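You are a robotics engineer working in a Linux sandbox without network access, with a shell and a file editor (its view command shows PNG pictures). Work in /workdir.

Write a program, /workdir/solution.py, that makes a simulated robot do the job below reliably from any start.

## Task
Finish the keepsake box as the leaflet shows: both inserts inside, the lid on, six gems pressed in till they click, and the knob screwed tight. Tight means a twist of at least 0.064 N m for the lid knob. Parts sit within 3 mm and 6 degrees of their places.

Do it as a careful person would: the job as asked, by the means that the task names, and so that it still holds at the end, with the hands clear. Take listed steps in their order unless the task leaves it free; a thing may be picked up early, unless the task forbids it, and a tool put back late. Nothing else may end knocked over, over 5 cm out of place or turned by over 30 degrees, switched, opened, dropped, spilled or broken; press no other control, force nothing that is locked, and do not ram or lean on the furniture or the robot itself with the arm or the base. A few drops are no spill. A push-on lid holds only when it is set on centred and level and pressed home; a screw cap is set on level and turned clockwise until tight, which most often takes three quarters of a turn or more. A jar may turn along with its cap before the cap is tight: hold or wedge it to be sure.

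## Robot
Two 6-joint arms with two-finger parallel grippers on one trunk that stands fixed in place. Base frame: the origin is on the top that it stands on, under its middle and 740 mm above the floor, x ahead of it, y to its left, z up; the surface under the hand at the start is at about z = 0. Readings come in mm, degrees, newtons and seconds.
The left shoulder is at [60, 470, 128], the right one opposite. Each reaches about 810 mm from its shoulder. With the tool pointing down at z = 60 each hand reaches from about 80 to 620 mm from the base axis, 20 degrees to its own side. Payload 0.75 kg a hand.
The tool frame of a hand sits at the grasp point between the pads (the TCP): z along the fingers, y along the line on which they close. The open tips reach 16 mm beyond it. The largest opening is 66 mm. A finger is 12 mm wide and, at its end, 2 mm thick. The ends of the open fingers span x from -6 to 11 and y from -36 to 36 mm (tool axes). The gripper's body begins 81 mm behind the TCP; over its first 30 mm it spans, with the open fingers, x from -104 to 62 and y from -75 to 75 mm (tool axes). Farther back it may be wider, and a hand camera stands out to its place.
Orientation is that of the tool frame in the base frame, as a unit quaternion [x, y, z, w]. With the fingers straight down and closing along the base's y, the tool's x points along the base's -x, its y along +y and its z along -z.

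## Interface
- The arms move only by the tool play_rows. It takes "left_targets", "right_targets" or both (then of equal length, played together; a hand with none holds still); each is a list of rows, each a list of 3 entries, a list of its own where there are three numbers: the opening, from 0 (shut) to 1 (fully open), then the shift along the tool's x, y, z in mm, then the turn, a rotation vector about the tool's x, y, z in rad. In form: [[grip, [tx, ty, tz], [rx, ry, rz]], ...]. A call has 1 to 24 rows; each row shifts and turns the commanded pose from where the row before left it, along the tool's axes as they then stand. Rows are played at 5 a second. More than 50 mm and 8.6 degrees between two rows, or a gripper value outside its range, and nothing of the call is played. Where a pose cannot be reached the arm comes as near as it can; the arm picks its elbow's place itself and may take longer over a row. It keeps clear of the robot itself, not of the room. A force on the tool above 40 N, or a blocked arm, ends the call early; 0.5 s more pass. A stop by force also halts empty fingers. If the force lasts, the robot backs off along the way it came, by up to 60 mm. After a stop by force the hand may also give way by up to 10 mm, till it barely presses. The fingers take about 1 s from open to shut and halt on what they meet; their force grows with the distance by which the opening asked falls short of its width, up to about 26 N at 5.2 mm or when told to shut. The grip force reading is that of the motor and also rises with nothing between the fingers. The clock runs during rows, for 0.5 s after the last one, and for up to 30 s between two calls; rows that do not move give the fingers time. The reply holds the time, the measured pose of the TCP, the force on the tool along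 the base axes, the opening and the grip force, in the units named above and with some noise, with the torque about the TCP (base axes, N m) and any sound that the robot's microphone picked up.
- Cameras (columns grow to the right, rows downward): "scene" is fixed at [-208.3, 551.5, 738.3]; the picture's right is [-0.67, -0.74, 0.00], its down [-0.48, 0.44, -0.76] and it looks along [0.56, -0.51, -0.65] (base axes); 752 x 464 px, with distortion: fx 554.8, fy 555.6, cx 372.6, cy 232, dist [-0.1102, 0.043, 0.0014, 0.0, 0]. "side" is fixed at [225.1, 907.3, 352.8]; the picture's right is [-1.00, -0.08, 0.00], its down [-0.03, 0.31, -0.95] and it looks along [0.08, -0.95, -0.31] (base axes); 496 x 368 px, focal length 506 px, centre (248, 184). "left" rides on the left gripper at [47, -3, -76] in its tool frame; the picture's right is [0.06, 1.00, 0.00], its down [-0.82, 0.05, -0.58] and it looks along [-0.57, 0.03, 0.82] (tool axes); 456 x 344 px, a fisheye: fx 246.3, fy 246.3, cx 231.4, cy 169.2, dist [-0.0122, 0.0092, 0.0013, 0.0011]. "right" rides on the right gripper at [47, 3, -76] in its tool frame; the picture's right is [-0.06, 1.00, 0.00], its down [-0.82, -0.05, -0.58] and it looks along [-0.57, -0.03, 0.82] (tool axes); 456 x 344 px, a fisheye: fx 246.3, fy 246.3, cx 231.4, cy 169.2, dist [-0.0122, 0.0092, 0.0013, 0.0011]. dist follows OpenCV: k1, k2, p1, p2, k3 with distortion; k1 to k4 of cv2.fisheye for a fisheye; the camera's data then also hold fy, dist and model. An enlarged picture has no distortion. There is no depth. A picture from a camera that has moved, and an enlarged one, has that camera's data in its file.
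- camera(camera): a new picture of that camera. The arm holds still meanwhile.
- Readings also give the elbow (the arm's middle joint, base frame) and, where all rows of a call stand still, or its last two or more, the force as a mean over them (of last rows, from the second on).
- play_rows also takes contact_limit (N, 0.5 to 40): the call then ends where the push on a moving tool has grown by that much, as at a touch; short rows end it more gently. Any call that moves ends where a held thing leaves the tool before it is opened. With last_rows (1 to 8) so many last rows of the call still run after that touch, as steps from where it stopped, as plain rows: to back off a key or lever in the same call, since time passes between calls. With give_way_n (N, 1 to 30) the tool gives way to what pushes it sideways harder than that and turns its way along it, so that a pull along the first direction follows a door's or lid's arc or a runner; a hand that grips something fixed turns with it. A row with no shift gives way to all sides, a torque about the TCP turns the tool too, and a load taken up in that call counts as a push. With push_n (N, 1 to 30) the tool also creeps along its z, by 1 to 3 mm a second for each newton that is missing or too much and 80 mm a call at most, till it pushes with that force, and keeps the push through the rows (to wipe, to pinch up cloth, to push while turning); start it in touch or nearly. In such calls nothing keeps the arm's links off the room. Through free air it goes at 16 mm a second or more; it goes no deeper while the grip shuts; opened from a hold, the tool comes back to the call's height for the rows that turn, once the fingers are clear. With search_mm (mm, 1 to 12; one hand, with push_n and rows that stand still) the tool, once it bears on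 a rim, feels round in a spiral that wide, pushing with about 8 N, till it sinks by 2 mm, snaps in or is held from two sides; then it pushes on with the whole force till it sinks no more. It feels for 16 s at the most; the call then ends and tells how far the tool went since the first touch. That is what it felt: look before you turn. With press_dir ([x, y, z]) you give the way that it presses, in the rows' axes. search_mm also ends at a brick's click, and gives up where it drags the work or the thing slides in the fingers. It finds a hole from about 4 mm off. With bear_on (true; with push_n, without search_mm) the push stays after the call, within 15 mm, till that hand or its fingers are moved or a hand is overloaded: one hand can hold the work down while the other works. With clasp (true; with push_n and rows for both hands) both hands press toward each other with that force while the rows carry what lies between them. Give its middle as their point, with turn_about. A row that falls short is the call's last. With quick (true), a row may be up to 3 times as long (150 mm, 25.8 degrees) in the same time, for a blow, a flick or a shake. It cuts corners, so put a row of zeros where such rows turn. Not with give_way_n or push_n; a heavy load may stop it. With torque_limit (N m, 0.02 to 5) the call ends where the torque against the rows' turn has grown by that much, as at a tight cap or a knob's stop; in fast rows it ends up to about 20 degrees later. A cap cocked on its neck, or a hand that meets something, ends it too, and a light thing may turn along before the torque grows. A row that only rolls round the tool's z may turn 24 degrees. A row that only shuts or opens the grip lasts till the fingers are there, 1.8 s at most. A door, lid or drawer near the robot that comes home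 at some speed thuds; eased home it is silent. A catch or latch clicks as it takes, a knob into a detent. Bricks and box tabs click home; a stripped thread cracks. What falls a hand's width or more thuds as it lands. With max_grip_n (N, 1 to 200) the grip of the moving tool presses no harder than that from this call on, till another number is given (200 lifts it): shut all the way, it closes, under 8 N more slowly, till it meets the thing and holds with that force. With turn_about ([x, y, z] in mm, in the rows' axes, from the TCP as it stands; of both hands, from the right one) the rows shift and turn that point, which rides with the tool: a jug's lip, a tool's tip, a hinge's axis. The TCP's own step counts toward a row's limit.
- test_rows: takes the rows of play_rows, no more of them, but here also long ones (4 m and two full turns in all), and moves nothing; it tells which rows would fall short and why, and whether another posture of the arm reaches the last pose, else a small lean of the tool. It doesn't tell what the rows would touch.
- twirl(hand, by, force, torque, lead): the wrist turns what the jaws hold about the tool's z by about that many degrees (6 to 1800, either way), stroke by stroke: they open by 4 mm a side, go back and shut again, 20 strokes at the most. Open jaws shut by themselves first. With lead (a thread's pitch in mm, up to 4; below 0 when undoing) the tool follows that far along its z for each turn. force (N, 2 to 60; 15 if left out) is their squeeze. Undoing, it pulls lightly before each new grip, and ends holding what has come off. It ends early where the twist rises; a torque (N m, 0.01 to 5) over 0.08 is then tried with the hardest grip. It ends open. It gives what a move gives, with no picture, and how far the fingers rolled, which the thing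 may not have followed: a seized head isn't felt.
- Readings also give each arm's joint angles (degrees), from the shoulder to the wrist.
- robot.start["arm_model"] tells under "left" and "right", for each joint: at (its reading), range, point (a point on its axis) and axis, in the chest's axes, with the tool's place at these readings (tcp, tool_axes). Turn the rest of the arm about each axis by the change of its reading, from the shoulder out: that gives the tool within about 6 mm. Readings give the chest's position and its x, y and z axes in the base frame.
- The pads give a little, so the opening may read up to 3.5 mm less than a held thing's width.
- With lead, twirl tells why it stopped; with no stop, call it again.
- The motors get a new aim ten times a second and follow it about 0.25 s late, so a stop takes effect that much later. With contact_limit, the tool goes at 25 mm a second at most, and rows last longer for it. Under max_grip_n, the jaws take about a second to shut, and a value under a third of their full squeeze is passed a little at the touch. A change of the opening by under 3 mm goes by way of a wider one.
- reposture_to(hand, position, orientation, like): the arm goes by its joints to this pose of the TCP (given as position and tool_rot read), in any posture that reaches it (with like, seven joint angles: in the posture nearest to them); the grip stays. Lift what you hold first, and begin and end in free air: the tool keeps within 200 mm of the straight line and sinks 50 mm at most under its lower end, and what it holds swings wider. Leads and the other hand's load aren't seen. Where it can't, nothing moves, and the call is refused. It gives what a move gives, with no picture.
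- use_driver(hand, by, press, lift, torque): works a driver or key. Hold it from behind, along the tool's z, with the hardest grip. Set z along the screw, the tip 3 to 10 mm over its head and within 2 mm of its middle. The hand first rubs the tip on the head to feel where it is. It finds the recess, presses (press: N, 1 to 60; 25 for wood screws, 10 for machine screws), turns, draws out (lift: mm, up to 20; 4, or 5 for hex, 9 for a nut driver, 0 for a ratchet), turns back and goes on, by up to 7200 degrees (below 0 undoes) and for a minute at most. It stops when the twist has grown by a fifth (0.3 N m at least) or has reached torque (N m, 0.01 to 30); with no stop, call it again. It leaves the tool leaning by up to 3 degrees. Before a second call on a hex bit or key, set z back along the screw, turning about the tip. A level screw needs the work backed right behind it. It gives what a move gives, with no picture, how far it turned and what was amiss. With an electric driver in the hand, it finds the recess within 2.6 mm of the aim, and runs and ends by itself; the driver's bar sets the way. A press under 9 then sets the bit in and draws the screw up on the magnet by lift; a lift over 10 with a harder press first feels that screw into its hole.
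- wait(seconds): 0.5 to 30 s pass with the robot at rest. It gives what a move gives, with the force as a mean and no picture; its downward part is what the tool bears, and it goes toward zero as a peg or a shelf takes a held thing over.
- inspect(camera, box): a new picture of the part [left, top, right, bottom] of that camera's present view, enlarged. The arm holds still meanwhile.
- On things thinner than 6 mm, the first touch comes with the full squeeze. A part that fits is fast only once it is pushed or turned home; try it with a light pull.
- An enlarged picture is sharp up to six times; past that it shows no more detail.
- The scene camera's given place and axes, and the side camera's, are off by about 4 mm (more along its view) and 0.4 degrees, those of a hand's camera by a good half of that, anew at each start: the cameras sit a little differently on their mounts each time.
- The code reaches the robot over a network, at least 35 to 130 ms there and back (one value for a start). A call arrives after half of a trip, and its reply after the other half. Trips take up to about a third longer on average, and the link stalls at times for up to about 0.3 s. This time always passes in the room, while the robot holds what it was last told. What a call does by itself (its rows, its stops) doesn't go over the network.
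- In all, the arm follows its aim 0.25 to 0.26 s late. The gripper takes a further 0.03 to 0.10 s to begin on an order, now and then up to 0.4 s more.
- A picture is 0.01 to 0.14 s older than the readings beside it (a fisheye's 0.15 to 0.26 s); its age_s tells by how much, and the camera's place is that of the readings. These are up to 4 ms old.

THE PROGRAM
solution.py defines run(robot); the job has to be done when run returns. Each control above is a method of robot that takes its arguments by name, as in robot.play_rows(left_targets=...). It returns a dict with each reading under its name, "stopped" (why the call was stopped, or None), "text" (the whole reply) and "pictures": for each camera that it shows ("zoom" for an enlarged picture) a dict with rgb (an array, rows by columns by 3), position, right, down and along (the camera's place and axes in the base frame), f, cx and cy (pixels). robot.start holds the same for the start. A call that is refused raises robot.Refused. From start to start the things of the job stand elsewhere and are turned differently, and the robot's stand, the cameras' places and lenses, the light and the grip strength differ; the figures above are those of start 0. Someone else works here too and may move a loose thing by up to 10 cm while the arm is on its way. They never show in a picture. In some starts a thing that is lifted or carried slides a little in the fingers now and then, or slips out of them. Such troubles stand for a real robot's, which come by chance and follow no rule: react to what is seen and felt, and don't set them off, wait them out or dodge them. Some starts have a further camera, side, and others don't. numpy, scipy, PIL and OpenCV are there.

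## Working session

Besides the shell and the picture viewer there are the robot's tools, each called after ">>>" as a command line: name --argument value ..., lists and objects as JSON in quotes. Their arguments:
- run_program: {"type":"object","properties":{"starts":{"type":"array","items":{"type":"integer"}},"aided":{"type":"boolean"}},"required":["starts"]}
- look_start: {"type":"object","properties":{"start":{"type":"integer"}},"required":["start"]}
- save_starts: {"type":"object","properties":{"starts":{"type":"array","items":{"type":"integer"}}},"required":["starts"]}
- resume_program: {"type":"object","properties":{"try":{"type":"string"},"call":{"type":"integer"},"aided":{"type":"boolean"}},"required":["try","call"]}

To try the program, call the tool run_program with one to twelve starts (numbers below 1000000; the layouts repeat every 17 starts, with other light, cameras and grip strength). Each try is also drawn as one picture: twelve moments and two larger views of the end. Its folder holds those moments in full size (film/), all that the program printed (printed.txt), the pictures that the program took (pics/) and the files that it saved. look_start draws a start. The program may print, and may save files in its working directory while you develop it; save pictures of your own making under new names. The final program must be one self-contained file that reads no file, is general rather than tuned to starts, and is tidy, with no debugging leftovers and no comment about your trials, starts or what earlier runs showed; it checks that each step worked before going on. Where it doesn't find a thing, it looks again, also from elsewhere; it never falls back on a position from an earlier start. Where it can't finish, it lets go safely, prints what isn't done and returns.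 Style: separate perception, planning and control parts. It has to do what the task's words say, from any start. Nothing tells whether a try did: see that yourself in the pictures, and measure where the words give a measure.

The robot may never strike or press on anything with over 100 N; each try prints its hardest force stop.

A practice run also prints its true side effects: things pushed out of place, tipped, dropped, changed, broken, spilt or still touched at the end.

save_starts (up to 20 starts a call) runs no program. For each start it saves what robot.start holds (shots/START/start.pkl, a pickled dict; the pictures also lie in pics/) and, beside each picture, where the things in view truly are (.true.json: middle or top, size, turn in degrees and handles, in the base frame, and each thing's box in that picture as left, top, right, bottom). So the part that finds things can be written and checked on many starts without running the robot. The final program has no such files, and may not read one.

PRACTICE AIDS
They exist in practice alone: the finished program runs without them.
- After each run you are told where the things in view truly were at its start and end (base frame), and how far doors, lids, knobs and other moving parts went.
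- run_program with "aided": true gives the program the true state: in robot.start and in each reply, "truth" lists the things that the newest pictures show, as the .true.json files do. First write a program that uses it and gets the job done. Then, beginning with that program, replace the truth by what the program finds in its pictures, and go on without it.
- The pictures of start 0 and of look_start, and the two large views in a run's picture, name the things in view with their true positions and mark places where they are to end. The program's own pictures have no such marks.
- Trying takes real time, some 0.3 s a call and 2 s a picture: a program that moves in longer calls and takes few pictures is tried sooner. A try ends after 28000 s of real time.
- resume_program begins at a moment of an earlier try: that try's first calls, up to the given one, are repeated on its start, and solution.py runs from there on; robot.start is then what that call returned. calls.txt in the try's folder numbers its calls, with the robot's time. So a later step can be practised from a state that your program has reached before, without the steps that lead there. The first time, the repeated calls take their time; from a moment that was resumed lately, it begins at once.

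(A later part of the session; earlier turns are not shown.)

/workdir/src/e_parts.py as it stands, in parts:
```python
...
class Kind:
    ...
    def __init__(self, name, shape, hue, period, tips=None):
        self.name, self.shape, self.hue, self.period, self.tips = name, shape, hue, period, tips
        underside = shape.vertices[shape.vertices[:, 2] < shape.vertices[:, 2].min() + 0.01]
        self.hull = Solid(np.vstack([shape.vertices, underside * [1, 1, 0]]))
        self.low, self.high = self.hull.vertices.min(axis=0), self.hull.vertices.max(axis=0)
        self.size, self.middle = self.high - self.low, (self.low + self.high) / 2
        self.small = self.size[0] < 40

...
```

```bash
cd /workdir && sed -i 's/self.small = self.size\[0\] < 40/self.small = bool(self.size[0] < 40)/' src/e_parts.py && cat src/f_calib.py src/g_find.py src/h_scene.py
```

```text
# ======================================================================================
# Perception: where the hands and their cameras truly are
# ======================================================================================

OFFSET_SPREAD = np.array([0.8, 0.8, 1.0, 1.5, 2.5, 3.0])
JOINT_PLAY = np.array([0.1, 0.1, 0.1, 0.15, 0.15, 0.2])


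class HandView(View):
    """A picture of a hand camera, posed by the joint readings and the present calibration."""

    def __init__(self, picture, model, q, width):
        super().__init__(picture)
        self.picture, self.model, self.q, self.width = picture, model, q, width
        self.refresh()

    def refresh(self):
        self.tool = self.model.tool(self.q)
        self.camera = self.tool @ self.model.mount
        self.screens = fingers(self.tool, self.width)


def calibrate_mount(model, views):
    """Finds where the camera sits on the hand from the open fingertips in its pictures."""
    tips = Fingertips(np.mean([view.width for view in views]))
    fit = fit_outline([View(view.picture, model.mount) for view in views], tips, np.eye(4), [3, 3, 3, 0.1, 0.1, 0.1])
    if fit.support > 0.5:
        model.mount = inverse(fit.place) @ model.mount
    for view in views:
        view.refresh()


def calibrate_joints(views, landmarks, millimetres, degrees):
    """Refines the joint offsets, and the level landmarks' x, y and turn, so that all views agree on them.

    The views may be off by about so many millimetres and degrees beforehand.
    """
    models = list(dict.fromkeys(view.model for view in views))
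    first = 6 * len(models)
    stiffness = np.diag(1 / np.r_[np.tile(OFFSET_SPREAD, len(models)), np.tile([50, 50, 0.2], len(landmarks))] ** 2)
    sightings = []
    for view in views:
        for k, landmark in enumerate(landmarks):
            spread = [millimetres, millimetres, millimetres / 2, degrees, degrees, degrees]
            fit = fit_outline([view], landmark.shape, landmark.place, spread)
            if fit.support > 0.5 and fit.count > 40:
                jacobian = view.model.jacobian(view.q, landmark.place[:3, 3])
                effect = np.zeros((6, len(stiffness)))
                effect[:, 6 * models.index(view.model) + np.arange(6)] = -jacobian
                effect[[0, 1, 5], first + 3 * k + np.arange(3)] = 1
                play = (jacobian * JOINT_PLAY ** 2) @ jacobian.T
                weight = np.linalg.solve(np.eye(6) + fit.information @ play / 3, fit.information / 3)
                sightings.append((effect, weight, difference(fit.place, landmark.place)))
    drift = -np.r_[np.ravel([model.offsets for model in models]), np.zeros(3 * len(landmarks))]
    step = np.zeros(len(stiffness))
    for patience in (1e6, 200, 50, 25, 25):
        information, pull = stiffness.copy(), stiffness @ drift
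        for effect, weight, seen in sightings:
            error = seen - effect @ step
            trusted = effect.T @ weight / (1 + error @ weight @ error / patience)
            information += trusted @ effect
            pull += trusted @ seen
        step = np.linalg.solve(information, pull)
    for model, change in zip(models, step[:first].reshape(-1, 6)):
        model.offsets = model.offsets + change
    for landmark, (x, y, angle) in zip(landmarks, step[first:].reshape(-1, 3)):
        landmark.place = nudged(landmark.place, np.array([x, y, 0, 0, 0, angle]))
    for view in views:
        view.refresh()


# ======================================================================================
# Perception: searching the table for things by their colour and footprint
# ======================================================================================

# Colours as log(red / green), log(blue / green) and log brightness, less those of the board
PALETTE = {"board": (0, 0, 0), "wood": (0.01, -0.22, -0.05), "cream": (-0.08, -0.04, 0.3), "brown": (0.16, -0.15, -1.0),
           "grey": (-0.14, 0.1, -1.1), "pink": (0.42, 0.26, 0), "purple": (0.3, 0.66, -0.3), "teal": (-0.75, 0.06, -0.6),
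           "gold": (0.1, -0.62, -0.15), "yellow": (0.02, -1.0, 0), "red": (0.92, 0.13, -0.57)}
BOARD_COLOUR = np.array([0.14, -0.1, 4.96])
COLOUR_SPREAD = np.array([0.08, 0.08, 0.35])


def hue_shares(view, board):
    """For each pixel, how much it looks like each colour of the palette. The board sets the white balance."""
    level = np.log(view.rgb + 12.0)
    colours = np.dstack([level[..., 0] - level[..., 1], level[..., 2] - level[..., 1], level.mean(axis=2)])
    reference = BOARD_COLOUR
    if board is not None:
        spots = apply(board.place, np.mgrid[-340:341:20, -130:131:20, 0:1].reshape(3, -1).T)
        columns, rows = view.pixels(spots[view.sees(spots)]).astype(int).T
        if len(rows) > 60:
            reference = np.clip(np.median(colours[rows, columns], axis=0), *(reference + [[-1.5], [1.5]] * COLOUR_SPREAD))
    colours = ((colours - reference) / COLOUR_SPREAD).astype(np.float32)
    centres = (np.array(list(PALETTE.values())) / COLOUR_SPREAD).astype(np.float32)
    fits = colours @ centres.T - (centres ** 2).sum(axis=1) / 2
    shares = np.exp(fits - fits.max(axis=2, keepdims=True))
    shares = dict(zip(PALETTE, np.moveaxis(shares / shares.sum(axis=2, keepdims=True), 2, 0).copy()))
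    shares["clutter"] = 1 - shares["board"] - shares["wood"] - shares["cream"]
    return shares


def unscreened(view, screens):
    """A picture that is 1 where none of the screens shows, and 0 where one does."""
    columns, rows = np.meshgrid(*[np.arange(0, size, 4) + 1.5 for size in view.size])
    ends = view.eye + view.rays(np.c_[columns.ravel(), rows.ravel()])
    free = np.ones(len(ends), np.float32)
    for (solid, place), grow in [(screen, 1.5) for screen in view.screens] + [(screen, 5.0) for screen in screens]:
        back = inverse(place)
        free[solid.crossed(apply(back, view.eye), apply(back, ends), grow, beyond=True)] = 0
    return cv2.resize(free.reshape(columns.shape), tuple(view.size.tolist()))


class Chart:
    """The table as from straight above, put together from several views."""

    CELL = 2.0
    CORNER = np.array([0.0, -640.0])
    CELLS = (352, 640)

    def __init__(self, views, board=None):
        self.views = views
        self.shares = [hue_shares(view, board) for view in views]
        self.ignore([])

    def ignore(self, screens):
        self.masks = [unscreened(view, screens) for view in self.views]

    def likeness(self, hue, height):
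        """How much each cell of a level plane looks like the colour; near and steep views count most."""
        coarse = np.array(self.CELLS) // 4
        spots = self.CORNER + self.CELL * (np.indices(coarse).reshape(2, -1).T * 4 + 1.5)
        spots = np.c_[spots, np.full(len(spots), height)]
        total, weights = np.zeros(self.CELLS, np.float32), np.full(self.CELLS, 1e-3, np.float32)
        for view, shares, mask in zip(self.views, self.shares, self.masks):
            nearness = (300 * (view.eye[2] - height) / ((spots - view.eye) ** 2).sum(axis=1)) ** 3
            layers = np.c_[view.pixels(spots), nearness].reshape(*coarse, 3).astype(np.float32)
            columns, rows, nearness = cv2.split(cv2.resize(layers, self.CELLS[::-1]))
            weight = nearness * cv2.remap(mask, columns, rows, cv2.INTER_LINEAR)
            total += weight * cv2.remap(shares[hue], columns, rows, cv2.INTER_LINEAR)
            weights += weight
        return total / weights

    def bands(self, kind, yaw):
        """Weights that average over a band just inside the footprint, and over one outside it."""
        band = min(kind.size[1] / 2, 24 if kind.size[1] > 100 else 12)
        count = int((np.hypot(*np.maximum(-kind.low, kind.high)[:2]) + band + 4) / self.CELL)
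        spots = self.CELL * np.mgrid[-count:count + 1, -count:count + 1].reshape(2, -1).T @ turn("z", yaw)[:2, :2]
        if kind.small:
            depth = (1 - np.linalg.norm(spots / kind.high[:2], axis=1)) * kind.high[1]
        else:
            depth = np.minimum(spots - kind.low[:2], kind.high[:2] - spots).min(axis=1)
        inner, outer = (depth > 0) & (depth < band), (depth < -3) & (depth > -3 - band)
        if kind.name == "leaflet":
            inner, outer = inner & (spots[:, 1] < 40), outer & (spots[:, 1] < 40)
        return [(cells / cells.sum()).reshape(2 * count + 1, -1).astype(np.float32) for cells in (inner, outer)]

    def search(self, kind, foot, count, yaws=None):
        """The places where such a thing, standing at this height, is most likely to be, as (score, place)."""
        height = foot + (0 if kind.name == "leaflet" else 0.75 * kind.high[2])
        likeness = self.likeness(kind.hue, height)
        layers = likeness, likeness + 0.4 * self.likeness("clutter", height)
        if yaws is None:
            yaws = np.arange(0, 180, 1500 / (kind.size[0] + 50)) if kind.period == 180 else [0]
        scores = np.array([np.subtract(*[cv2.filter2D(layer, -1, band, borderType=cv2.BORDER_CONSTANT)
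                                         for layer, band in zip(layers, self.bands(kind, yaw))]) for yaw in yaws])
        best = scores.max(axis=0)
        peaks = np.argwhere((best == ndimage.maximum_filter(best, int(kind.size[1] / self.CELL) + 3)) & (best > 0.05))
        peaks = sorted(map(tuple, peaks), key=lambda peak: -best[peak])[:count]
        return [(best[peak], shift(*(self.CORNER + self.CELL * np.array(peak)), foot)
                 @ turn("z", yaws[scores[:, peak[0], peak[1]].argmax()])) for peak in peaks]


# ======================================================================================
# Perception: what is where, and how a loose part lies
# ======================================================================================

STOCK = {"lid": 1, "ring insert": 1, "earring insert": 1, "oval gem": 2, "square gem": 2, "round gem": 2, "knob": 1,
         "spare yellow gem": 1, "spare red gem": 1}
LID_SEAT = shift(0, 0, BOX.height - LID_PLUG)
ROBOT_BODY = [(stack((ellipse(radius, radius, 8), 0), (ellipse(radius, radius, 8), height)), shift(x, y, 0))
              for radius, height, x, y in ((115, 25, 60, 470), (70, 170, 60, 470), (115, 25, 60, -470),
                                           (70, 170, 60, -470), (55, 80, 0, 0), (40, 600, 0, 0))]
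FAR_LOOK, NEAR_LOOK = [4, 4, 2, 0.5, 0.5, 1], [1.5, 1.5, 1.5, 0.5, 0.5, 0.5]
GROUND = block((-900, 900), (-900, 900), (-50, 0)), np.eye(4)


class Setback(Exception):
    """A step didn't work out; things are looked for anew and it is tried again."""


def sighted(kind, views, guess, screens):
    """The best fit of a large thing that lies level, in the few views that show it best."""
    rim, middle = kind.rim(guess @ shift(0, 0, kind.high[2] - 5)), apply(guess, kind.middle)
    views = sorted(views, key=lambda view: -view.sees(rim, screens).mean() ** 2 * view.scale(middle))[:4]
    fits = [fit_outline([view], kind.shape, guess, [7, 7, 1, 0.2, 0.2, 3], screens) for view in views]
    return max(fits, key=lambda fit: fit.support + fit.weakest)


def tie(views, thing, spread, screens):
    """Puts a thing where the first view shows it and makes all cameras agree with that; returns the least support."""
    fits = [fit_outline([view], thing.shape, thing.place, spread, screens) for view in views]
    note("tie", np.array([fit.support for fit in fits]), *[d6(fit.place, thing.place)[:3] for fit in fits])
    support = min((fit.support for fit in fits), default=0)
    if support > 0.4:
        thing.place = fits[0].place
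        for view, fit in zip(views, fits):
            view.camera = thing.place @ inverse(fit.place) @ view.camera
    return support


class Relief:
    """The heights, round a spot, of all that a part may come to rest on: level things given as (tops, pose)."""

    CELL = 0.5

    def __init__(self, things, spot, radius):
        self.corner, count = spot[:2] - radius, int(2 * radius / self.CELL)
        self.heights = np.zeros((count, count), np.float32)
        for tops, place in things:
            for corners, top in tops:
                cells = (apply(place, np.c_[corners, np.zeros(len(corners))])[:, :2] - self.corner) / self.CELL
                outline = cv2.convexHull(np.rint(8 * cells[:, ::-1]).astype(np.int32))
                cv2.fillConvexPoly(self.heights, outline, float(place[2, 3] + top), shift=3)

    def rest(self, kind, attitude, spot):
        """The pose, leaning out of the attitude as need be, in which a part's middle is lowest over a spot."""
        lean = np.zeros(2)
        for step in np.radians([9, 3, 1, 0.33]):
            leans = lean + step * np.mgrid[-3:4, -3:4].reshape(2, -1).T
            turns = Rotation.from_rotvec(np.c_[leans, np.zeros(len(leans))]).as_matrix() @ attitude[:3, :3]
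            points = kind.skin @ turns.transpose(0, 2, 1)
            cells = np.rint((points[..., :2] + spot - self.corner) / self.CELL).astype(int)
            heights = (self.heights[cells[..., 0], cells[..., 1]] - points[..., 2]).max(axis=1)
            best = np.argmin(heights + np.linalg.norm(leans, axis=1))
            lean = leans[best]
        return pose(turns[best], np.r_[spot, heights[best]]) @ shift(*-kind.middle)


class Scene:
    """The board, the leaflet, the work (the box, or its lid once that is on) and the loose things."""

    def __init__(self):
        self.board = self.leaflet = self.work = None
        self.fitted, self.loose, self.awkward = [], [], []

    @property
    def closed(self):
        return self.work is not None and self.work.kind.name == "lid"

    def work_screens(self):
        box = [(KINDS["box"].hull, self.work.place @ inverse(LID_SEAT))] if self.closed else []
        return [self.work.screen] + box + self.fitted_screens()

    def fitted_screens(self):
        return [(step.kind.hull, self.work.place @ step.seat) for step in self.fitted if step.kind.small]

    def screens(self, but=None):
        """All that a hand has to keep clear of."""
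        if self.work is None:
            return ROBOT_BODY
        return ROBOT_BODY + [self.leaflet.screen] + self.work_screens() + [t.screen for t in self.loose if t is not but]

    def ground(self):
        return [GROUND, (BOARD_SLAB, self.board.place)]

    def level_work(self):
        """Drops what earlier looks made of the work's height and tilt; it stands on the board."""
        foot = BOARD_TOP + self.closed * LID_SEAT[2, 3]
        self.work.place = shift(*self.work.place[:2, 3], foot) @ turn("z", yaw_of(self.work.place))

    def add(self, step):
        seat = self.work.place @ step.seat
        self.fitted.append(step)
        self.loose = [thing for thing in self.loose if np.linalg.norm((thing.place - seat)[:2, 3]) > 12]
        if step.kind.name == "lid":
            self.work = Thing(step.kind, seat)

    def rims(self):
        """What stands up from the work, and may hide some of a part that is in it or on it."""
        solids = [bezel.solids[0] for bezel in LID.fittings] if self.closed else BOX.walls
        return [(solid, self.work.place) for solid in solids] + self.fitted_screens()

    def over_work(self, place):
        return (np.abs(apply(inverse(self.work.place), place[:3, 3])[:2]) < self.work.kind.high[:2] + 3).all()

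    def seated(self, step, views):
        """Whether the views show a part in its seat, rather than absent or caught on the rim."""
        work, kind = self.work, step.kind
        if kind.name == "lid":
            return self.lid_seated(views)
        cover = [(kind.hull, work.place @ step.seat)] * kind.small + self.fitted_screens()
        if tie(views, work, FAR_LOOK, cover) < 0.4:
            raise Setback(f"the {work.kind.name} isn't where it was")
        seat, rims = work.place @ step.seat, self.rims()
        caught = [place for place in self.lies(kind, pose(seat[:3, :3]), seat[:3, 3])
                  if place[2, 3] > seat[2, 3] + step.entry / 4 and tilt_of(place) < 30]
        fits = [fit_outline(views, kind.shape, place, [2, 2, 2, 2, 2, 1.5], rims) for place in [seat] + caught]
        note("seated", kind.name, np.array([fit.support for fit in fits]), fits[0].count, d6(fits[0].place, seat))
        return fits[0].support > max(0.25, max(fit.support for fit in fits) - 0.17)

    def lid_seated(self, views):
        """Whether the views show the lid level, with the box right under it."""
        box = self.work
        lid = Thing(KINDS["lid"], box.place @ LID_SEAT)
        if tie(views, lid, [4, 4, 3, 2, 2, 1], []) < 0.55:
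            return False
        box.place = lid.place @ inverse(LID_SEAT)
        fit = fit_outline(views, BOX, box.place, [2, 2, 3, 0.5, 0.5, 0.5], [(LID.solids[0], lid.place)])
        note("seated lid", fit.support, fit.count, d6(fit.place, box.place), tilt_of(lid.place))
        return fit.support > 0.3 and np.linalg.norm((fit.place - box.place)[:3, 3]) < 1.9 and tilt_of(lid.place) < 4.5

    def take_in(self, views):
        """Finds everything in a survey's views. The first survey also calibrates the arms."""
        first = self.work is None
        if first:
            self.board = Thing(KINDS["board"], self.likeliest(Chart(views), "board", BOARD_TOP))
            for millimetres, degrees in ((20, 3), (10, 2)):
                calibrate_joints(views, [self.board], millimetres, degrees)
        chart = Chart(views, self.board)
        self.leaflet = Thing(KINDS["leaflet"], self.likeliest(chart, "leaflet", 0, np.arange(-126, -53, 2)))
        chart.ignore([self.leaflet.screen])
        self.find_work(chart)
        if first:
            for millimetres, degrees in ((6, 1.5), (3, 1)):
                calibrate_joints(views, [self.board, self.work], millimetres, degrees)
        self.find_loose(chart)

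    @staticmethod
    def likeliest(chart, name, foot, yaws=None):
        found = chart.search(KINDS[name], foot, 1, yaws)
        if not found or found[0][0] < 0.15:
            raise Setback(f"the {name} isn't in sight")
        return found[0][1]

    def find_work(self, chart):
        """Finds the box, or its lid; a box that a loose lid hides is taken to be under that."""
        top = BOARD_TOP + LID_SEAT[2, 3]
        if self.work and not self.closed:
            if any(score > 0.4 and self.over_work(place) for score, place in chart.search(KINDS["lid"], top, 1)):
                return
        name, foot = ("lid", top) if self.closed else ("box", BOARD_TOP)
        fit = sighted(KINDS[name], chart.views, self.likeliest(chart, name, foot), self.fitted_screens())
        note("work", fit.support, fit.weakest, fit.place[:3, 3], yaw_of(fit.place))
        if fit.support < 0.4:
            raise Setback(f"the {name} isn't in sight")
        before = -90 if self.work is None else yaw_of(self.work.place)
        yaw = before + wrapped(yaw_of(fit.place) - before, 180)
        self.work = Thing(KINDS[name], shift(*fit.place[:2, 3], foot) @ turn("z", yaw))

    def find_loose(self, chart):
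        """Finds the large things and then the small ones: on the table and, if that is their turn, on the work."""
        self.loose = []
        for small in (False, True):
            wanted = {KINDS[name]: count - sum(step.kind.name == name for step in self.fitted)
                      for name, count in STOCK.items() if KINDS[name].small == small}
            others, found = [self.leaflet.screen] + [thing.screen for thing in self.loose], []
            levels = [(BOARD_TOP / 2, self.work_screens())]
            levels += [(self.work.place[2, 3] + (LID_TOP if small else 28), self.fitted_screens())] * (small == self.closed)
            for foot, screens in levels:
                chart.ignore(others + screens)
                found += [(score, Thing(kind, place)) for kind, count in wanted.items() if count
                          for score, place in chart.search(kind, foot, count + 2)
                          if score > 0.3 and self.over_work(place) == (foot > BOARD_TOP)]
            for score, thing in sorted(found, key=lambda find: -find[0] / (1 + self.mishaps(find[1]))):
                if wanted[thing.kind] and all(np.linalg.norm((thing.middle - other.middle)[:2]) > 12 for other in self.loose):
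                    wanted[thing.kind] -= 1
                    self.loose.append(thing)
                    note("found", thing.kind.name, float(score), thing.place[:3, 3].round())

    def mishaps(self, thing):
        """How often a part could not be made out, or taken, about where this one lies."""
        return sum(kind is thing.kind and np.linalg.norm((spot - thing.middle)[:2]) < 20 for kind, spot in self.awkward)

    def lies(self, kind, attitude, spot):
        """The different poses in which a part in about this attitude can rest on a spot or a few mm from it."""
        work, poses = self.work, []
        things = [([(BOARD_SLAB.vertices[:, :2], 0)], self.board.place), (work.shape.tops, work.place)]
        things += [(step.kind.shape.tops, work.place @ step.seat) for step in self.fitted if step.kind.small == self.closed]
        relief, levers = Relief(things, spot, np.linalg.norm(kind.size) / 2 + 8), [1, *[kind.size[0] / 2] * 3]
        for offset in [(0, 0), *ellipse(3, 3, 8)]:
            place = relief.rest(kind, attitude, spot[:2] + offset)
            if all(np.linalg.norm(difference(place, other)[2:] * levers) > 2 for other in poses):
                poses.append(place)
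        return poses

    def guesses(self, part, top):
        """For each way up that a part may lie, the pose that best fits a view from above."""
        kind, chart, rims = part.kind, Chart([top]), self.rims()
        found = [place for score, place in chart.search(kind, part.place[2, 3], 3) if score > 0.25]
        rough = min(found, key=lambda place: np.linalg.norm(place[:2, 3] - part.middle[:2]), default=None)
        if rough is None or np.linalg.norm(rough[:2, 3] - part.middle[:2]) > 30:
            raise Setback(f"the {kind.name} isn't where it was")
        yaws = [yaw_of(rough)] if kind.period == 180 else range(0, kind.period, 30)
        ways = [(0, yaws), (180, yaws), (90, [yaws[0], yaws[0] + 180] if kind.period == 180 else range(0, 360, 45))]
        fits = []
        for roll, yaws in ways if kind.small else ways[:1]:
            poses = [place for yaw in yaws for place in self.lies(kind, turn("z", yaw) @ turn("x", roll), rough[:3, 3])]
            fits.append(max((fit_outline([top], kind.shape, place, [2.5, 2.5, 2, *[leeway(place)] * 2, 12], rims)
                             for place in poses), key=lambda fit: fit.support))
        return fits


def leeway(place):
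    """Degrees by which a part's tilt is in doubt: few if it lies flat on a face."""
    return 0.7 if abs(wrapped(tilt_of(place), 180)) < 1 else 4.0


def side_support(kind, fit, view, screens):
    """How well a pose that was found from above also fits a view from the side."""
    doubt = leeway(fit.place)
    return fit_outline([view], kind.shape, fit.place, [4, 4, 4, doubt, doubt, 3], screens).support
```

```bash
cd /workdir && cat src/k_plan.py
```

```text
# ======================================================================================
# Planning: what goes where, by which hand and grasp, and from where to look
# ======================================================================================

FULL_OPENING = 66.0
LONGEST_SPAN = 592.0
LEANS = (0, 12, -12, 24, -24)


class Step:
    """A part and its seat on the work. The two meet at the entry height above that; held, it goes in by depth."""

    def __init__(self, label, name, seat, entry, depth):
        self.label, self.kind, self.seat, self.entry, self.depth = label, KINDS[name], seat, entry, depth
        self.gem = name.endswith("gem")


STEPS = [Step("the ring insert", "ring insert", shift(-51, 0, 5), 35.0, 13.0),
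         Step("the earring insert", "earring insert", shift(51, 0, 5), 35.0, 14.0),
         Step("the lid", "lid", LID_SEAT, LID_PLUG, LID_PLUG),
         *[Step(f"the {side} {cut} gem", f"{cut} gem", shift(end * at, 0, LID_TOP) @ turn("z", 90), *[BEZEL_HEIGHT] * 2)
           for cut, at in BEZEL_AT.items() for side, end in (("left", -1), ("right", 1))],
         Step("the knob", "knob", shift(0, 0, LID_TOP), 9.0, 6.0)]


def hand_points():
    """Points on one shut finger, and on the gripper's body with its cameras, in the tool frame."""
    back = np.r_[0:30:4, 30:73:7]
    half, inner, outer = (np.interp(back, (0, 30, 72), row) for row in ((5.2, 15.2, 29), (0, 1.5, 4), (1.6, 11.4, 27)))
    blade = np.vstack([np.c_[half * share, y, -back] for share in np.linspace(-1, 1, 5) for y in (inner, outer)])
    blocks = [((-30, 30), (-75, 75), (-111, -81)), ((30, 64), (-20, 20), (-111, -66)),
              ((-106, -30), (-30, 30), (-150, -92)), ((-50, 50), (-45, 45), (-230, -111))]
    grids = [np.meshgrid(*[np.linspace(a, b, 2 + (b - a) // 22) for a, b in ranges]) for ranges in blocks]
    return apply(TIPS, blade), np.vstack([np.stack(grid, -1).reshape(-1, 3) for grid in grids])


BLADE, BODY = hand_points()


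def blades(tool, openings):
    return apply(tool, np.vstack([(BLADE + [0, gap / 2, 0]) * [1, side, 1] for gap in openings for side in (-1, 1)]))


def clearance(points, screens):
    """How far the points stay from the nearest of these solids, roughly, up to 50 mm."""
    least = 50.0
    for solid, place in screens:
        local = apply(inverse(place), points)
        near = (local > solid.vertices.min(axis=0) - abs(least)) & (local < solid.vertices.max(axis=0) + abs(least))
        if near.all(axis=1).any():
            least = min(least, (local[near.all(axis=1)] @ solid.planes[:, :3].T + solid.planes[:, 3]).max(axis=1).min())
    return least


def hand_room(tool, openings, screens):
    """Clearance of the hand, at each of these openings, from the solids, and of its body from the board."""
    body = apply(tool, BODY)
    return min(clearance(blades(tool, openings), screens), clearance(body, screens) - 5, body[:, 2].min() - BOARD_TOP - 3)


def strain(arm, tool):
    """How awkward a pose is for an arm, or None if it can't work there."""
    q = arm.model.solve(tool)
    if q is None or np.linalg.norm(arm.model.wrist(shift(0, 0, 35) @ tool)) > LONGEST_SPAN:
        return None
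    if arm.model.room(q) < 8 or abs(q[3]) > 100 or q[4] < 20:
        return None
    return max(60 - q[2], 0) / 10 + max(25 - arm.model.room(q), 0) / 10 + max(30 - q[4], 0) / 5 + abs(q[5]) / 400


class Grasp:
    """A pose of the tool in a part's frame: turned about the part's axis, then leaning about the closing line."""

    def __init__(self, kind, yaw, lean, gap=7.0, higher=0.0, along=0.0):
        self.yaw, self.lean = yaw, lean
        self.width = np.ptp(kind.shape.vertices @ turn("z", yaw)[:3, 1])
        self.opening = min(self.width + 2 * gap, FULL_OPENING)
        deeper = np.interp(abs(lean), (0, 24, 40, 50), (0, -0.5, -0.5, 2))
        tips = shift(0, 0, TIPS[2, 3]) if kind.name == "knob" else TIPS
        self.hold = (shift(along, 0, kind.tips + higher) @ turn("z", yaw) @ turn("y", 180 + lean)
                     @ shift(0, 0, deeper) @ inverse(tips))

    def room(self, tool, screens):
        """Clearance of the hand at the pose, and on its way down to it."""
        return min(hand_room(shift(0, 0, rise) @ tool, (self.width, self.opening), screens) for rise in (0, 20))


class Transfer:
    """One carry: an arm takes a part with a grasp and sets it at a place, which may be its seat."""

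    def __init__(self, cost, arm, grasp, place, final):
        self.cost, self.arm, self.grasp, self.place, self.final = cost, arm, grasp, place, final


def takes(arms, part, ways, scene, screens):
    """The grasps, given as (yaw, lean), with which a part can be picked up, as (cost, arm, grasp), cheapest first."""
    found, manners = [], [(7.0, 0.0, 0.0), (4.0, 0.0, 0.0), (4.0, 2.5, 0.0)]
    if not part.kind.small and scene.over_work(part.place):
        manners += [(4.0, 2.5, -34.0), (4.0, 2.5, 34.0)]
    for yaw, lean in ways:
        for gap, higher, along in manners:
            grasp = Grasp(part.kind, yaw, lean, gap, higher, along)
            tool = part.place @ grasp.hold
            slant = np.degrees(np.arccos(np.clip(-tool[2, 2], -1, 1)))
            efforts = [(strain(arm, tool), arm) for arm in arms if slant < 50]
            efforts = [(effort, arm) for effort, arm in efforts if effort is not None]
            if efforts and clearance(blades(tool, (grasp.opening,)), scene.ground()) > 0:
                room = grasp.room(tool, screens)
                cost = slant / 8 + max(10 - room, 0) / 2 + (7 - gap + higher) * 0.6 + abs(along) / 10
                found += [(cost + effort, arm, grasp) for effort, arm in efforts if room > 1]
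                if room > 6:
                    break
    return sorted(found, key=lambda take: take[0])


def plan_fitting(arms, part, step, scene, screens):
    """The best carry straight to the part's seat, or None."""
    kind, plans = part.kind, []
    if tilt_of(part.place) > (8 if kind.small else 25):
        return None
    ways = [(yaw, lean) for yaw in range(0, 360, kind.period) for lean in ((0,) if kind.small else LEANS)]
    for cost, arm, grasp in takes(arms, part, ways, scene, screens)[:8]:
        for spin in kind.turns():
            place = scene.work.place @ step.seat @ spin
            tool = place @ grasp.hold
            effort = strain(arm, tool)
            if effort is not None:
                room = hand_room(tool, (grasp.width, grasp.width + 5), [scene.leaflet.screen] + scene.fitted_screens())
                blind = 0 if kind.small else -(inverse(scene.work.place) @ tool)[0, 0] * step.seat[0, 3] / 40
                if room > 1:
                    plans.append(Transfer(cost + effort + blind + max(8 - room, 0) / 2, arm, grasp, place, True))
    return min(plans, key=lambda plan: plan.cost, default=None)


def plan_touch(arms, place, hold, screens, roll=None):
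    """The handiest arm and tool pose for a hold that is free to turn about a place's z; roll: the wrist's angle."""
    found = []
    for arm in arms:
        for heading in range(0, 360, 10):
            tool = place @ turn("z", heading) @ hold
            effort = strain(arm, tool)
            if effort is not None and hand_room(tool, (0,), screens) > 1:
                q = arm.model.solve(tool)
                off = np.abs(q - arm.q).sum() / 300 if roll is None else abs(q[5] - roll) / 10
                found.append((effort + off + 2 * arm.parked, arm, tool))
    if not found:
        raise Setback("no hand reaches the lid")
    return min(found, key=lambda way: way[0])[1:]


def stance(kind, yaw, lean):
    """How a part so grasped can be set down, as (roll about the closing line, degrees left to its weight), or None."""
    for roll in (0, 90, -90, 180, -180):
        short = min(max(lean + roll, -42), 36) - (lean + roll)
        if abs(short) <= 15 and (roll % 180 == 0 or kind.period != 180 or yaw % 180):
            return roll, short
    return None


def free_spots(arms, part, seat, scene, screens):
    """Spots on the board with room round them, the handiest for going on to the seat first."""
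    kind, spots = part.kind, []
    fitters = [arm for arm in arms if strain(arm, seat @ Grasp(kind, 0, 0).hold) is not None] or arms
    reach = BOARD_HALF - kind.size[1] / 2 - 18
    for x, y in np.mgrid[-reach[0]:reach[0]:20, -reach[1]:reach[1]:20].reshape(2, -1).T:
        spot = apply(scene.board.place, (x, y, 0))
        room = clearance(spot[None] + 6 * UP, screens) - kind.size[1] / 2
        efforts = [strain(arm, shift(*spot) @ turn("y", 180)) for arm in fitters if room > 12]
        efforts = [effort for effort in efforts if effort is not None]
        if efforts:
            detour = sum(np.linalg.norm(spot[:2] - end[:2, 3]) for end in (part.place, seat))
            spots.append((min(efforts) + (50 - room) / 8 + detour / 150, spot))
    return sorted(spots, key=lambda spot: spot[0])


def stands(arm, kind, grasp, attitude, spot, screens):
    """The ways to set a held part down on a spot, as (cost, heading, place), the cheapest first."""
    found = []
    for heading in range(0, 360, 30):
        place = kind.laid(turn("z", heading) @ attitude, spot)
        effort = strain(arm, place @ grasp.hold)
        if effort is not None:
            room = min(grasp.room(place @ grasp.hold, screens), clearance(kind.rim(place), screens))
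            if room > 6:
                found.append((effort + (30 - min(room, 30)) / 10, heading, place))
    return sorted(found, key=lambda stand: stand[0])


def plan_stopover(arms, arm, kind, grasp, spots, step, scene, screens):
    """The best carry of a grasped part to one of the spots, from which it can be taken on, or None."""
    roll, short = stance(kind, grasp.yaw, grasp.lean)
    released, rested = (turn("y", angle) @ turn("z", -grasp.yaw) for angle in (roll + short, roll))
    tries = ((spot_cost + effort, spot, heading, place) for spot_cost, spot in spots
             for effort, heading, place in stands(arm, kind, grasp, released, spot, screens)[:4])
    for cost, spot, heading, place in islice(tries, 60):
        left = Thing(kind, kind.laid(turn("z", heading) @ rested, spot))
        ways = [(grasp.yaw + half, side * (abs(roll) - 39)) for half in (0, 180) for side in (-1, 1)]
        if takes(arms, left, ways, scene, screens) if roll else plan_fitting(arms, left, step, scene, screens):
            return Transfer(cost + abs(short) / 5, arm, grasp, place, False)
    return None


def plan_shifting(arms, part, step, scene, screens):
    """The best carry to a spot from which the part can be fitted; a gem is turned toward upright on the way."""
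    kind, plans = part.kind, []
    yaws = range(0, 360, min(kind.period, 90) if kind.small else 180)
    ways = [(yaw, lean) for yaw in yaws for lean in (range(-177, 180, 6) if kind.small else LEANS)]
    found = takes(arms, part, [way for way in ways if stance(kind, *way)], scene, screens)
    found = [(cost + abs(stance(kind, grasp.yaw, grasp.lean)[0]) / 6, arm, grasp) for cost, arm, grasp in found]
    spots = free_spots(arms, part, scene.work.place @ step.seat, scene, screens)
    for cost, arm, grasp in sorted(found, key=lambda take: take[0])[:30]:
        plan = plan_stopover(arms, arm, kind, grasp, spots, step, scene, screens) if len(plans) < 6 else None
        if plan:
            plan.cost += cost
            plans.append(plan)
    return min(plans, key=lambda plan: plan.cost, default=None)


def vantages(arms, thing, screens, lean, away, height, headings=range(0, 360, 15)):
    """Poses of an open hand that look at a thing from so far away and so high, as (cost, arm, tool), best first."""
    found = []
    for arm in arms:
        for heading in headings:
            attitude = turn("z", heading) @ turn("y", 180 + lean)
            eye = thing.middle + apply(turn("z", heading), (-away, 0, height))
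            tool = shift(*(eye - apply(attitude, arm.model.mount[:3, 3]))) @ attitude
            cost = strain(arm, tool)
            room = hand_room(tool, (FULL_OPENING,), screens) if cost is not None else 0
            if room > 8:
                for solid, place in screens:
                    sight = apply(inverse(place), eye), apply(inverse(place), thing.points + 2 * UP)
                    cost += 10 * solid.crossed(*sight).mean() + 2 * solid.crossed(*sight, 3, beyond=True).mean()
                cost += max(25 - room, 0) / 8 + np.abs(arm.model.solve(tool) - arm.q).sum() / 300 + 3 * arm.parked
                found.append((cost, arm, tool))
    return sorted(found, key=lambda vantage: vantage[0])


def top_vantage(arms, thing, screens):
    """The best pose for a look from above; far things are seen at more of a slant."""
    height = 125 + thing.kind.size[0] / 2
    for lean, away in ((0, 0.3), (-15, 0.6), (-30, 1.0)):
        for _, arm, tool in vantages(arms, thing, screens, lean, away * height, height)[:1]:
            return arm, tool
    raise Setback(f"no hand gets a look at the {thing.kind.name}")


def seat_vantages(arms, thing, work, screens):
    """Poses for two looks at a part on the work: from above and at a slant, both across the work."""
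    size = 0.75 if thing.kind.small else 1.0
    across = [yaw_of(work.place) + side + extra for side in (-90, 90) for extra in range(-45, 46, 15)]
    for lean, away, height in ((0, 20, 170), (-25, 150, 140)):
        for _, arm, tool in vantages(arms, thing, screens, lean, away * size, height * size, across)[:1]:
            yield arm, tool


def side_vantage(arms, thing, screens, earlier):
    """The best pose for a low look, broadside to an oval and not along the earlier views, or None."""
    fresh = [heading for heading in range(0, 360, 15) if all(
        apply(turn("z", heading), (1, 0, 0)) @ unit(thing.middle - view.eye) < 0.8 for view in earlier)]
    across = [heading for heading in fresh if abs(apply(turn("z", heading), (1, 0, 0)) @ thing.place[:3, 0]) < 0.6]
    for headings in [across, fresh] if thing.kind.period == 180 else [fresh]:
        for cost, arm, tool in vantages(arms, thing, screens, -45, 220, 65, headings)[:1]:
            if cost < 9 or headings is fresh:
                return arm, tool
    return None


def raised(model, tool, height):
    """The pose raised to a height, drawn in toward the shoulder as far as the reach calls for."""
    tool = shift(0, 0, max(height - tool[2, 3], 0)) @ tool
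    wrist = model.wrist(tool)
    excess = np.hypot(*wrist[:2]) - np.sqrt(max((LONGEST_SPAN + 5) ** 2 - wrist[2] ** 2, 1))
    return shift(*(-max(excess, 0) * unit(wrist[:2])), 0) @ tool


def route(arm, goal, screens):
    """The poses on the way to the goal: up, across as low as is safe, and down."""
    model, here = arm.model, arm.model.tool(arm.aim)
    if np.linalg.norm((goal - here)[:2, 3]) < 20 and np.abs(arm.joints(goal) - arm.aim)[3:].max() < 15:
        return [goal]
    carried = apply(inverse(arm.load.hold), arm.load.part.kind.hull.vertices) if arm.load else np.zeros((1, 3))
    routes = []
    for height in (115, 145, 180, 220):
        ends = [raised(model, end, height) for end in (here, goal)]
        tools = [model.tool(q) for q in model.line(*[arm.joints(end) for end in ends])]
        room = min(min(hand_room(tool, (FULL_OPENING,), screens), clearance(apply(tool, carried), screens)) for tool in tools)
        routes.append((room, [via for via, end in zip(ends, (here, goal)) if end[2, 3] < height - 5] + [goal]))
        if room > 15:
            break
    note("route", height, room) if height > 115 else None
    return max(routes, key=lambda route: route[0])[1]


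def survey_poses(side, round_):
    """Poses from which one hand sees its half of the table; each round looks from somewhere else."""
    mirror = 1 if side == "left" else -1
    back, out, twist = ((0, 0, 0), (25, 50, 30), (40, -30, -30))[round_ % 3]
    return [shift(x - back, mirror * (y + out), z) @ turn("z", mirror * (yaw + twist)) @ turn("y", 180 + lean)
            for x, y, z, yaw, lean in ((340, 130, 220, -90, 0), (450, 250, 250, 0, 0), (320, 240, 290, 0, 0),
                                       (190 + back, 240, 290, 0, 8), (300, 260, 240, 90, 0))]


def park_pose(side):
    return shift(230, 400 if side == "left" else -400, 220) @ turn("y", 180)


def aside(arm, goal, work):
    """A pose near the goal from which the camera sees past a large load, down on one end of the box."""
    along, across = work.place[:3, 0], work.place[:3, 1]
    along, across = along * np.sign(along @ goal[:3, 0]), across * np.sign(across @ (arm.model.shoulder - goal[:3, 3]))
    end = work.kind.high[0] - along @ (goal[:3, 3] + 47 * goal[:3, 0] - 76 * goal[:3, 2] - work.place[:3, 3])
    tool = shift(*(along * (end + 12) + across * 48)) @ goal
    return raised(arm.model, tool, tool[2, 3] + 24)
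```

```bash
cd /workdir && cat src/m_arm.py
```

```text
# ======================================================================================
# Control: one arm
# ======================================================================================

class Load:
    """A part in a hand. hold: the tool's pose in the part's frame; origin: where the tool picked it up."""

    def __init__(self, part, grasp, hold, origin, width):
        self.part, self.grasp, self.hold, self.origin, self.width = part, grasp, hold, origin, width


class Arm:
    """Moves one arm by joint angles. The motors' model makes the rows; the calibrated one places the tool."""

    SHAKE = np.array([0.4, 0.6, -0.6, 0.35, 0.35, 0.5])
    FRICTION = np.array([0.25, 0.6, 0.45, 0.2, 0.2, 0.2])
    SHOULDER, ROLL = np.eye(6)[1], np.eye(6)[5]
    SHOULDER_LAG = 0.0016  # degrees for each mm of reach
    YIELD = np.array([0, 0.216, 0.252, 0, 0, 0])  # degrees for each newton on a lever of 1 m

    def __init__(self, robot, side):
        self.robot, self.side = robot, side
        self.motors, self.model = Kinematics(robot.start, side), Kinematics(robot.start, side)
        self.lens = View(robot.start["pictures"][side])
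        self.load, self.parked, self.settled, self.clicks = None, False, False, 0
        self.read(robot.start)
        self.aim, self.opening = self.q.copy(), FULL_OPENING

    def read(self, reply):
        side = self.side
        angles = self.motors.from_readings(reply[side + "_joint angles"])
        tool = pose(Rotation.from_quat(reply[side + "_tool_rot"]).as_matrix(), reply[side + "_position"])
        solved = self.motors.solve(tool, near=angles)
        self.q = solved if solved is not None and np.abs(solved - angles).max() < 1 else angles
        self.width = reply[side + "_grip_width"]
        self.twist = -np.dot(reply[side + "_moment"], tool[:3, 2])
        self.listen(reply)

    def listen(self, reply):
        """Counts the gems that are heard to click home, less those that pop out again."""
        heard = str(reply.get("heard"))
        self.clicks += heard.count("snap") + heard.count("click") - heard.count("pop")
        if reply.get("heard") or reply.get("stopped") or "out of reach" in reply.get("text", ""): note("REPLY", self.side, reply.get("heard"), reply.get("stopped"), [l for l in reply["text"].split("\n") if "reach" in l])

    @property
    def tool(self):
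        return self.model.tool(self.q)

    def play(self, path, **options):
        """Goes through a list of joint angles; tells whether it was stopped. A load that is lost is a setback."""
        poses = [self.motors.tool(q) for q in [self.aim, *path]]
        steps = [inverse(before) @ after for before, after in zip(poses, poses[1:])]
        rows = [[self.opening / FULL_OPENING, step[:3, 3].tolist(), difference(step, np.eye(4))[3:].tolist()]
                for step in steps]
        self.settled = False
        for first in range(0, len(rows), 24):
            try:
                reply = self.robot.play_rows(**{self.side + "_targets": rows[first:first + 24]}, **options)
            except self.robot.Refused as refusal:
                raise Setback(f"a move was refused ({refusal})") from refusal
            self.read(reply)
            stopped = bool(reply["stopped"]) or "out of reach" in reply["text"]
            self.aim = self.q.copy() if stopped else np.array(path[:first + 24][-1])
            self.check_load()
            if stopped:
                return True
        return False

    def check_load(self):
        if self.load:
            part = self.load.part
            part.place = self.tool @ inverse(self.load.hold)
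            if self.width < self.load.width - 4:
                self.load = None
                raise Setback(f"the {part.kind.name} slipped out of the fingers")

    def joints(self, tool):
        q = self.model.solve(tool)
        if q is None or self.model.room(q) < 0:
            raise Setback("a pose is out of reach")
        return q

    def move(self, *tools, pace=30.0):
        """Goes straight through these poses and comes to rest."""
        path = [self.aim]
        for tool in tools:
            path += self.model.line(path[-1], self.joints(tool), pace)
        if self.play(path[1:] + path[-1:] * 2):
            raise Setback("the hand was stopped on its way")

    def rise(self, height, pace=15.0):
        self.move(raised(self.model, self.model.tool(self.aim), self.tool[2, 3] + height), pace=pace)

    def settle(self, q):
        """Comes to these joint angles more closely than friction allows, by a shaking that dies away."""
        path = self.model.line(self.aim, q) if np.abs(q - self.aim).max() > 1.5 else []
        if self.play(path + [q + self.SHAKE * size * (-1) ** n for n, size in enumerate(np.linspace(3, 0, 11))] + [q, q]):
            raise Setback("the hand was stopped on its way")
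        self.aim, self.settled = self.q.copy(), True

    def poise(self, tool, height, tolerance):
        """Settles so that turning the shoulder alone takes the tool down, by about this height, to the pose."""
        q = self.joints(tool)
        goal = q + self.SHOULDER * height / self.model.jacobian(q, tool[:3, 3])[2, 1]
        for attempt in range(7):
            if self.settled and self.miss(tool) < tolerance * (1 + attempt / 7):
                break
            if attempt > 1:
                self.aim += (goal - self.q) * (attempt - 1) / attempt
            self.settle(goal)
        note("poised", attempt, self.miss(tool), d6(self.model.tool(self.landing(tool)), tool)[3:])

    def landing(self, tool):
        """The joint angles at which the shoulder alone brings the TCP to the height of the pose."""
        q = self.q.copy()
        for _ in range(3):
            here = self.model.tool(q)[:3, 3]
            q[1] += (tool[2, 3] - here[2]) / self.model.jacobian(q, here)[2, 1]
        return q

    def miss(self, tool):
        """By how much the hand would miss the pose if it were lowered from here; 3 degrees count as 1 mm."""
        error = difference(self.model.tool(self.landing(tool)), tool)
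        return max(np.linalg.norm(error[:3]), np.degrees(np.linalg.norm(error[3:])) / 3)

    def lower(self, tool, free=False):
        """Turns the shoulder till the TCP is as low as the pose; returns the height left.

        Friction holds the other joints meanwhile. After a settling, the first part of the way takes up the lag.
        Unless the way is known to be free, it also ends where the hand rests on something or a gem clicks.
        """
        clicks = self.clicks
        for _ in range(6 if free else 4):
            height, change = (self.tool - tool)[2, 3], (self.landing(tool) - self.q)[1]
            if height < 0.7 or self.clicks != clicks:
                break
            lagging = self.settled
            if lagging:
                change = 0.55 * change + self.SHOULDER_LAG * np.linalg.norm(tool[:2, 3] - self.model.shoulder[:2])
            stopped = self.glide(self.SHOULDER * change, 3 + int(height / 8))
            if stopped or not (free or lagging) and height > 3 and (self.tool - tool)[2, 3] > 0.6 * height:
                break
        return (self.tool - tool)[2, 3]

    def glide(self, change, rows, **options):
        """Changes the joints' aims evenly, and rests."""
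        return self.play([self.aim + change * min(row / rows, 1) for row in range(1, rows + 3)], **options)

    def slide(self, tool):
        """Moves by a few mm to a pose, or against what is in the way; each joint is led by what its friction takes."""
        goal = self.joints(tool)
        self.glide(goal + self.FRICTION * np.tanh((goal - self.q) / 0.2) - self.aim, 5)
        note("slid", d6(self.tool, tool))
        for _ in range(3):
            if np.linalg.norm((self.tool - tool)[:2, 3]) > 1.5:
                self.glide(0.8 * (goal - self.q), 3)
                note("slid", d6(self.tool, tool))

    def bearing(self, newtons):
        """By how much the joints' aims must lie beyond a thing to press straight down on it with this force."""
        return self.YIELD * newtons * -np.degrees(self.model.jacobian(self.q, self.tool[:3, 3])[2]) / 1000

    def press(self, forces, enough=lambda: False):
        """Presses straight down with each force in turn, till it is enough, and eases off again."""
        start, bearing = self.aim.copy(), self.bearing(1.0)
        for newtons in forces:
            if enough():
                break
            if self.glide(start + bearing * newtons - self.aim, 3):
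                return
            note("pressed", newtons, self.tool[:3, 3])
        if not np.array_equal(start, self.aim):
            self.glide(start - self.aim, 3)

    def screw(self, end, newtons, twist):
        """Bears down and rolls the wrist clockwise to an angle; tells whether the twist grew by so much on the way."""
        bearing, running, tight = self.bearing(newtons), [], False
        self.glide(bearing, 3)
        while self.aim[5] < end - 1 and not tight:
            by = min(40, end - self.aim[5])
            stopped = self.glide(self.ROLL * by, 1 + int(by / 10), torque_limit=twist)
            note("roll", self.q[5], self.twist, self.width, stopped)
            if stopped:
                return True
            running.append(self.twist)
            tight = self.twist - np.median(running) > 1.2 * twist
        self.glide(-bearing, 3)
        return tight

    def feel_in(self, newtons):
        """Presses down and feels round in a spiral till the load sinks into place."""
        self.play([self.aim] * 10, push_n=newtons, search_mm=5, press_dir=(-self.tool[2, :3]).tolist())
        self.aim = self.q.copy()

    def grip(self, opening, **options):
        self.load, self.opening = None, float(np.clip(opening, 0, FULL_OPENING))
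        self.play([self.aim] * 3, **options)

    def look(self, points=None, margin=10.0):
        """A picture from the hand: all of it, or enlarged round these points with a margin in mm."""
        if points is None:
            reply = self.robot.camera(camera=self.side)
        else:
            self.lens.camera = self.tool @ self.model.mount
            pixels, pad = self.lens.pixels(points), margin * self.lens.scale(np.mean(points, axis=0))
            low = np.clip(pixels.min(axis=0) - pad, 0, self.lens.size - 40)
            box = np.r_[low, np.clip(pixels.max(axis=0) + pad, low + 40, self.lens.size)]
            reply = self.robot.inspect(camera=self.side, box=box.astype(int).tolist())
        self.listen(reply)
        return HandView(reply["pictures"][self.side if points is None else "zoom"], self.model, self.q, self.width)
```

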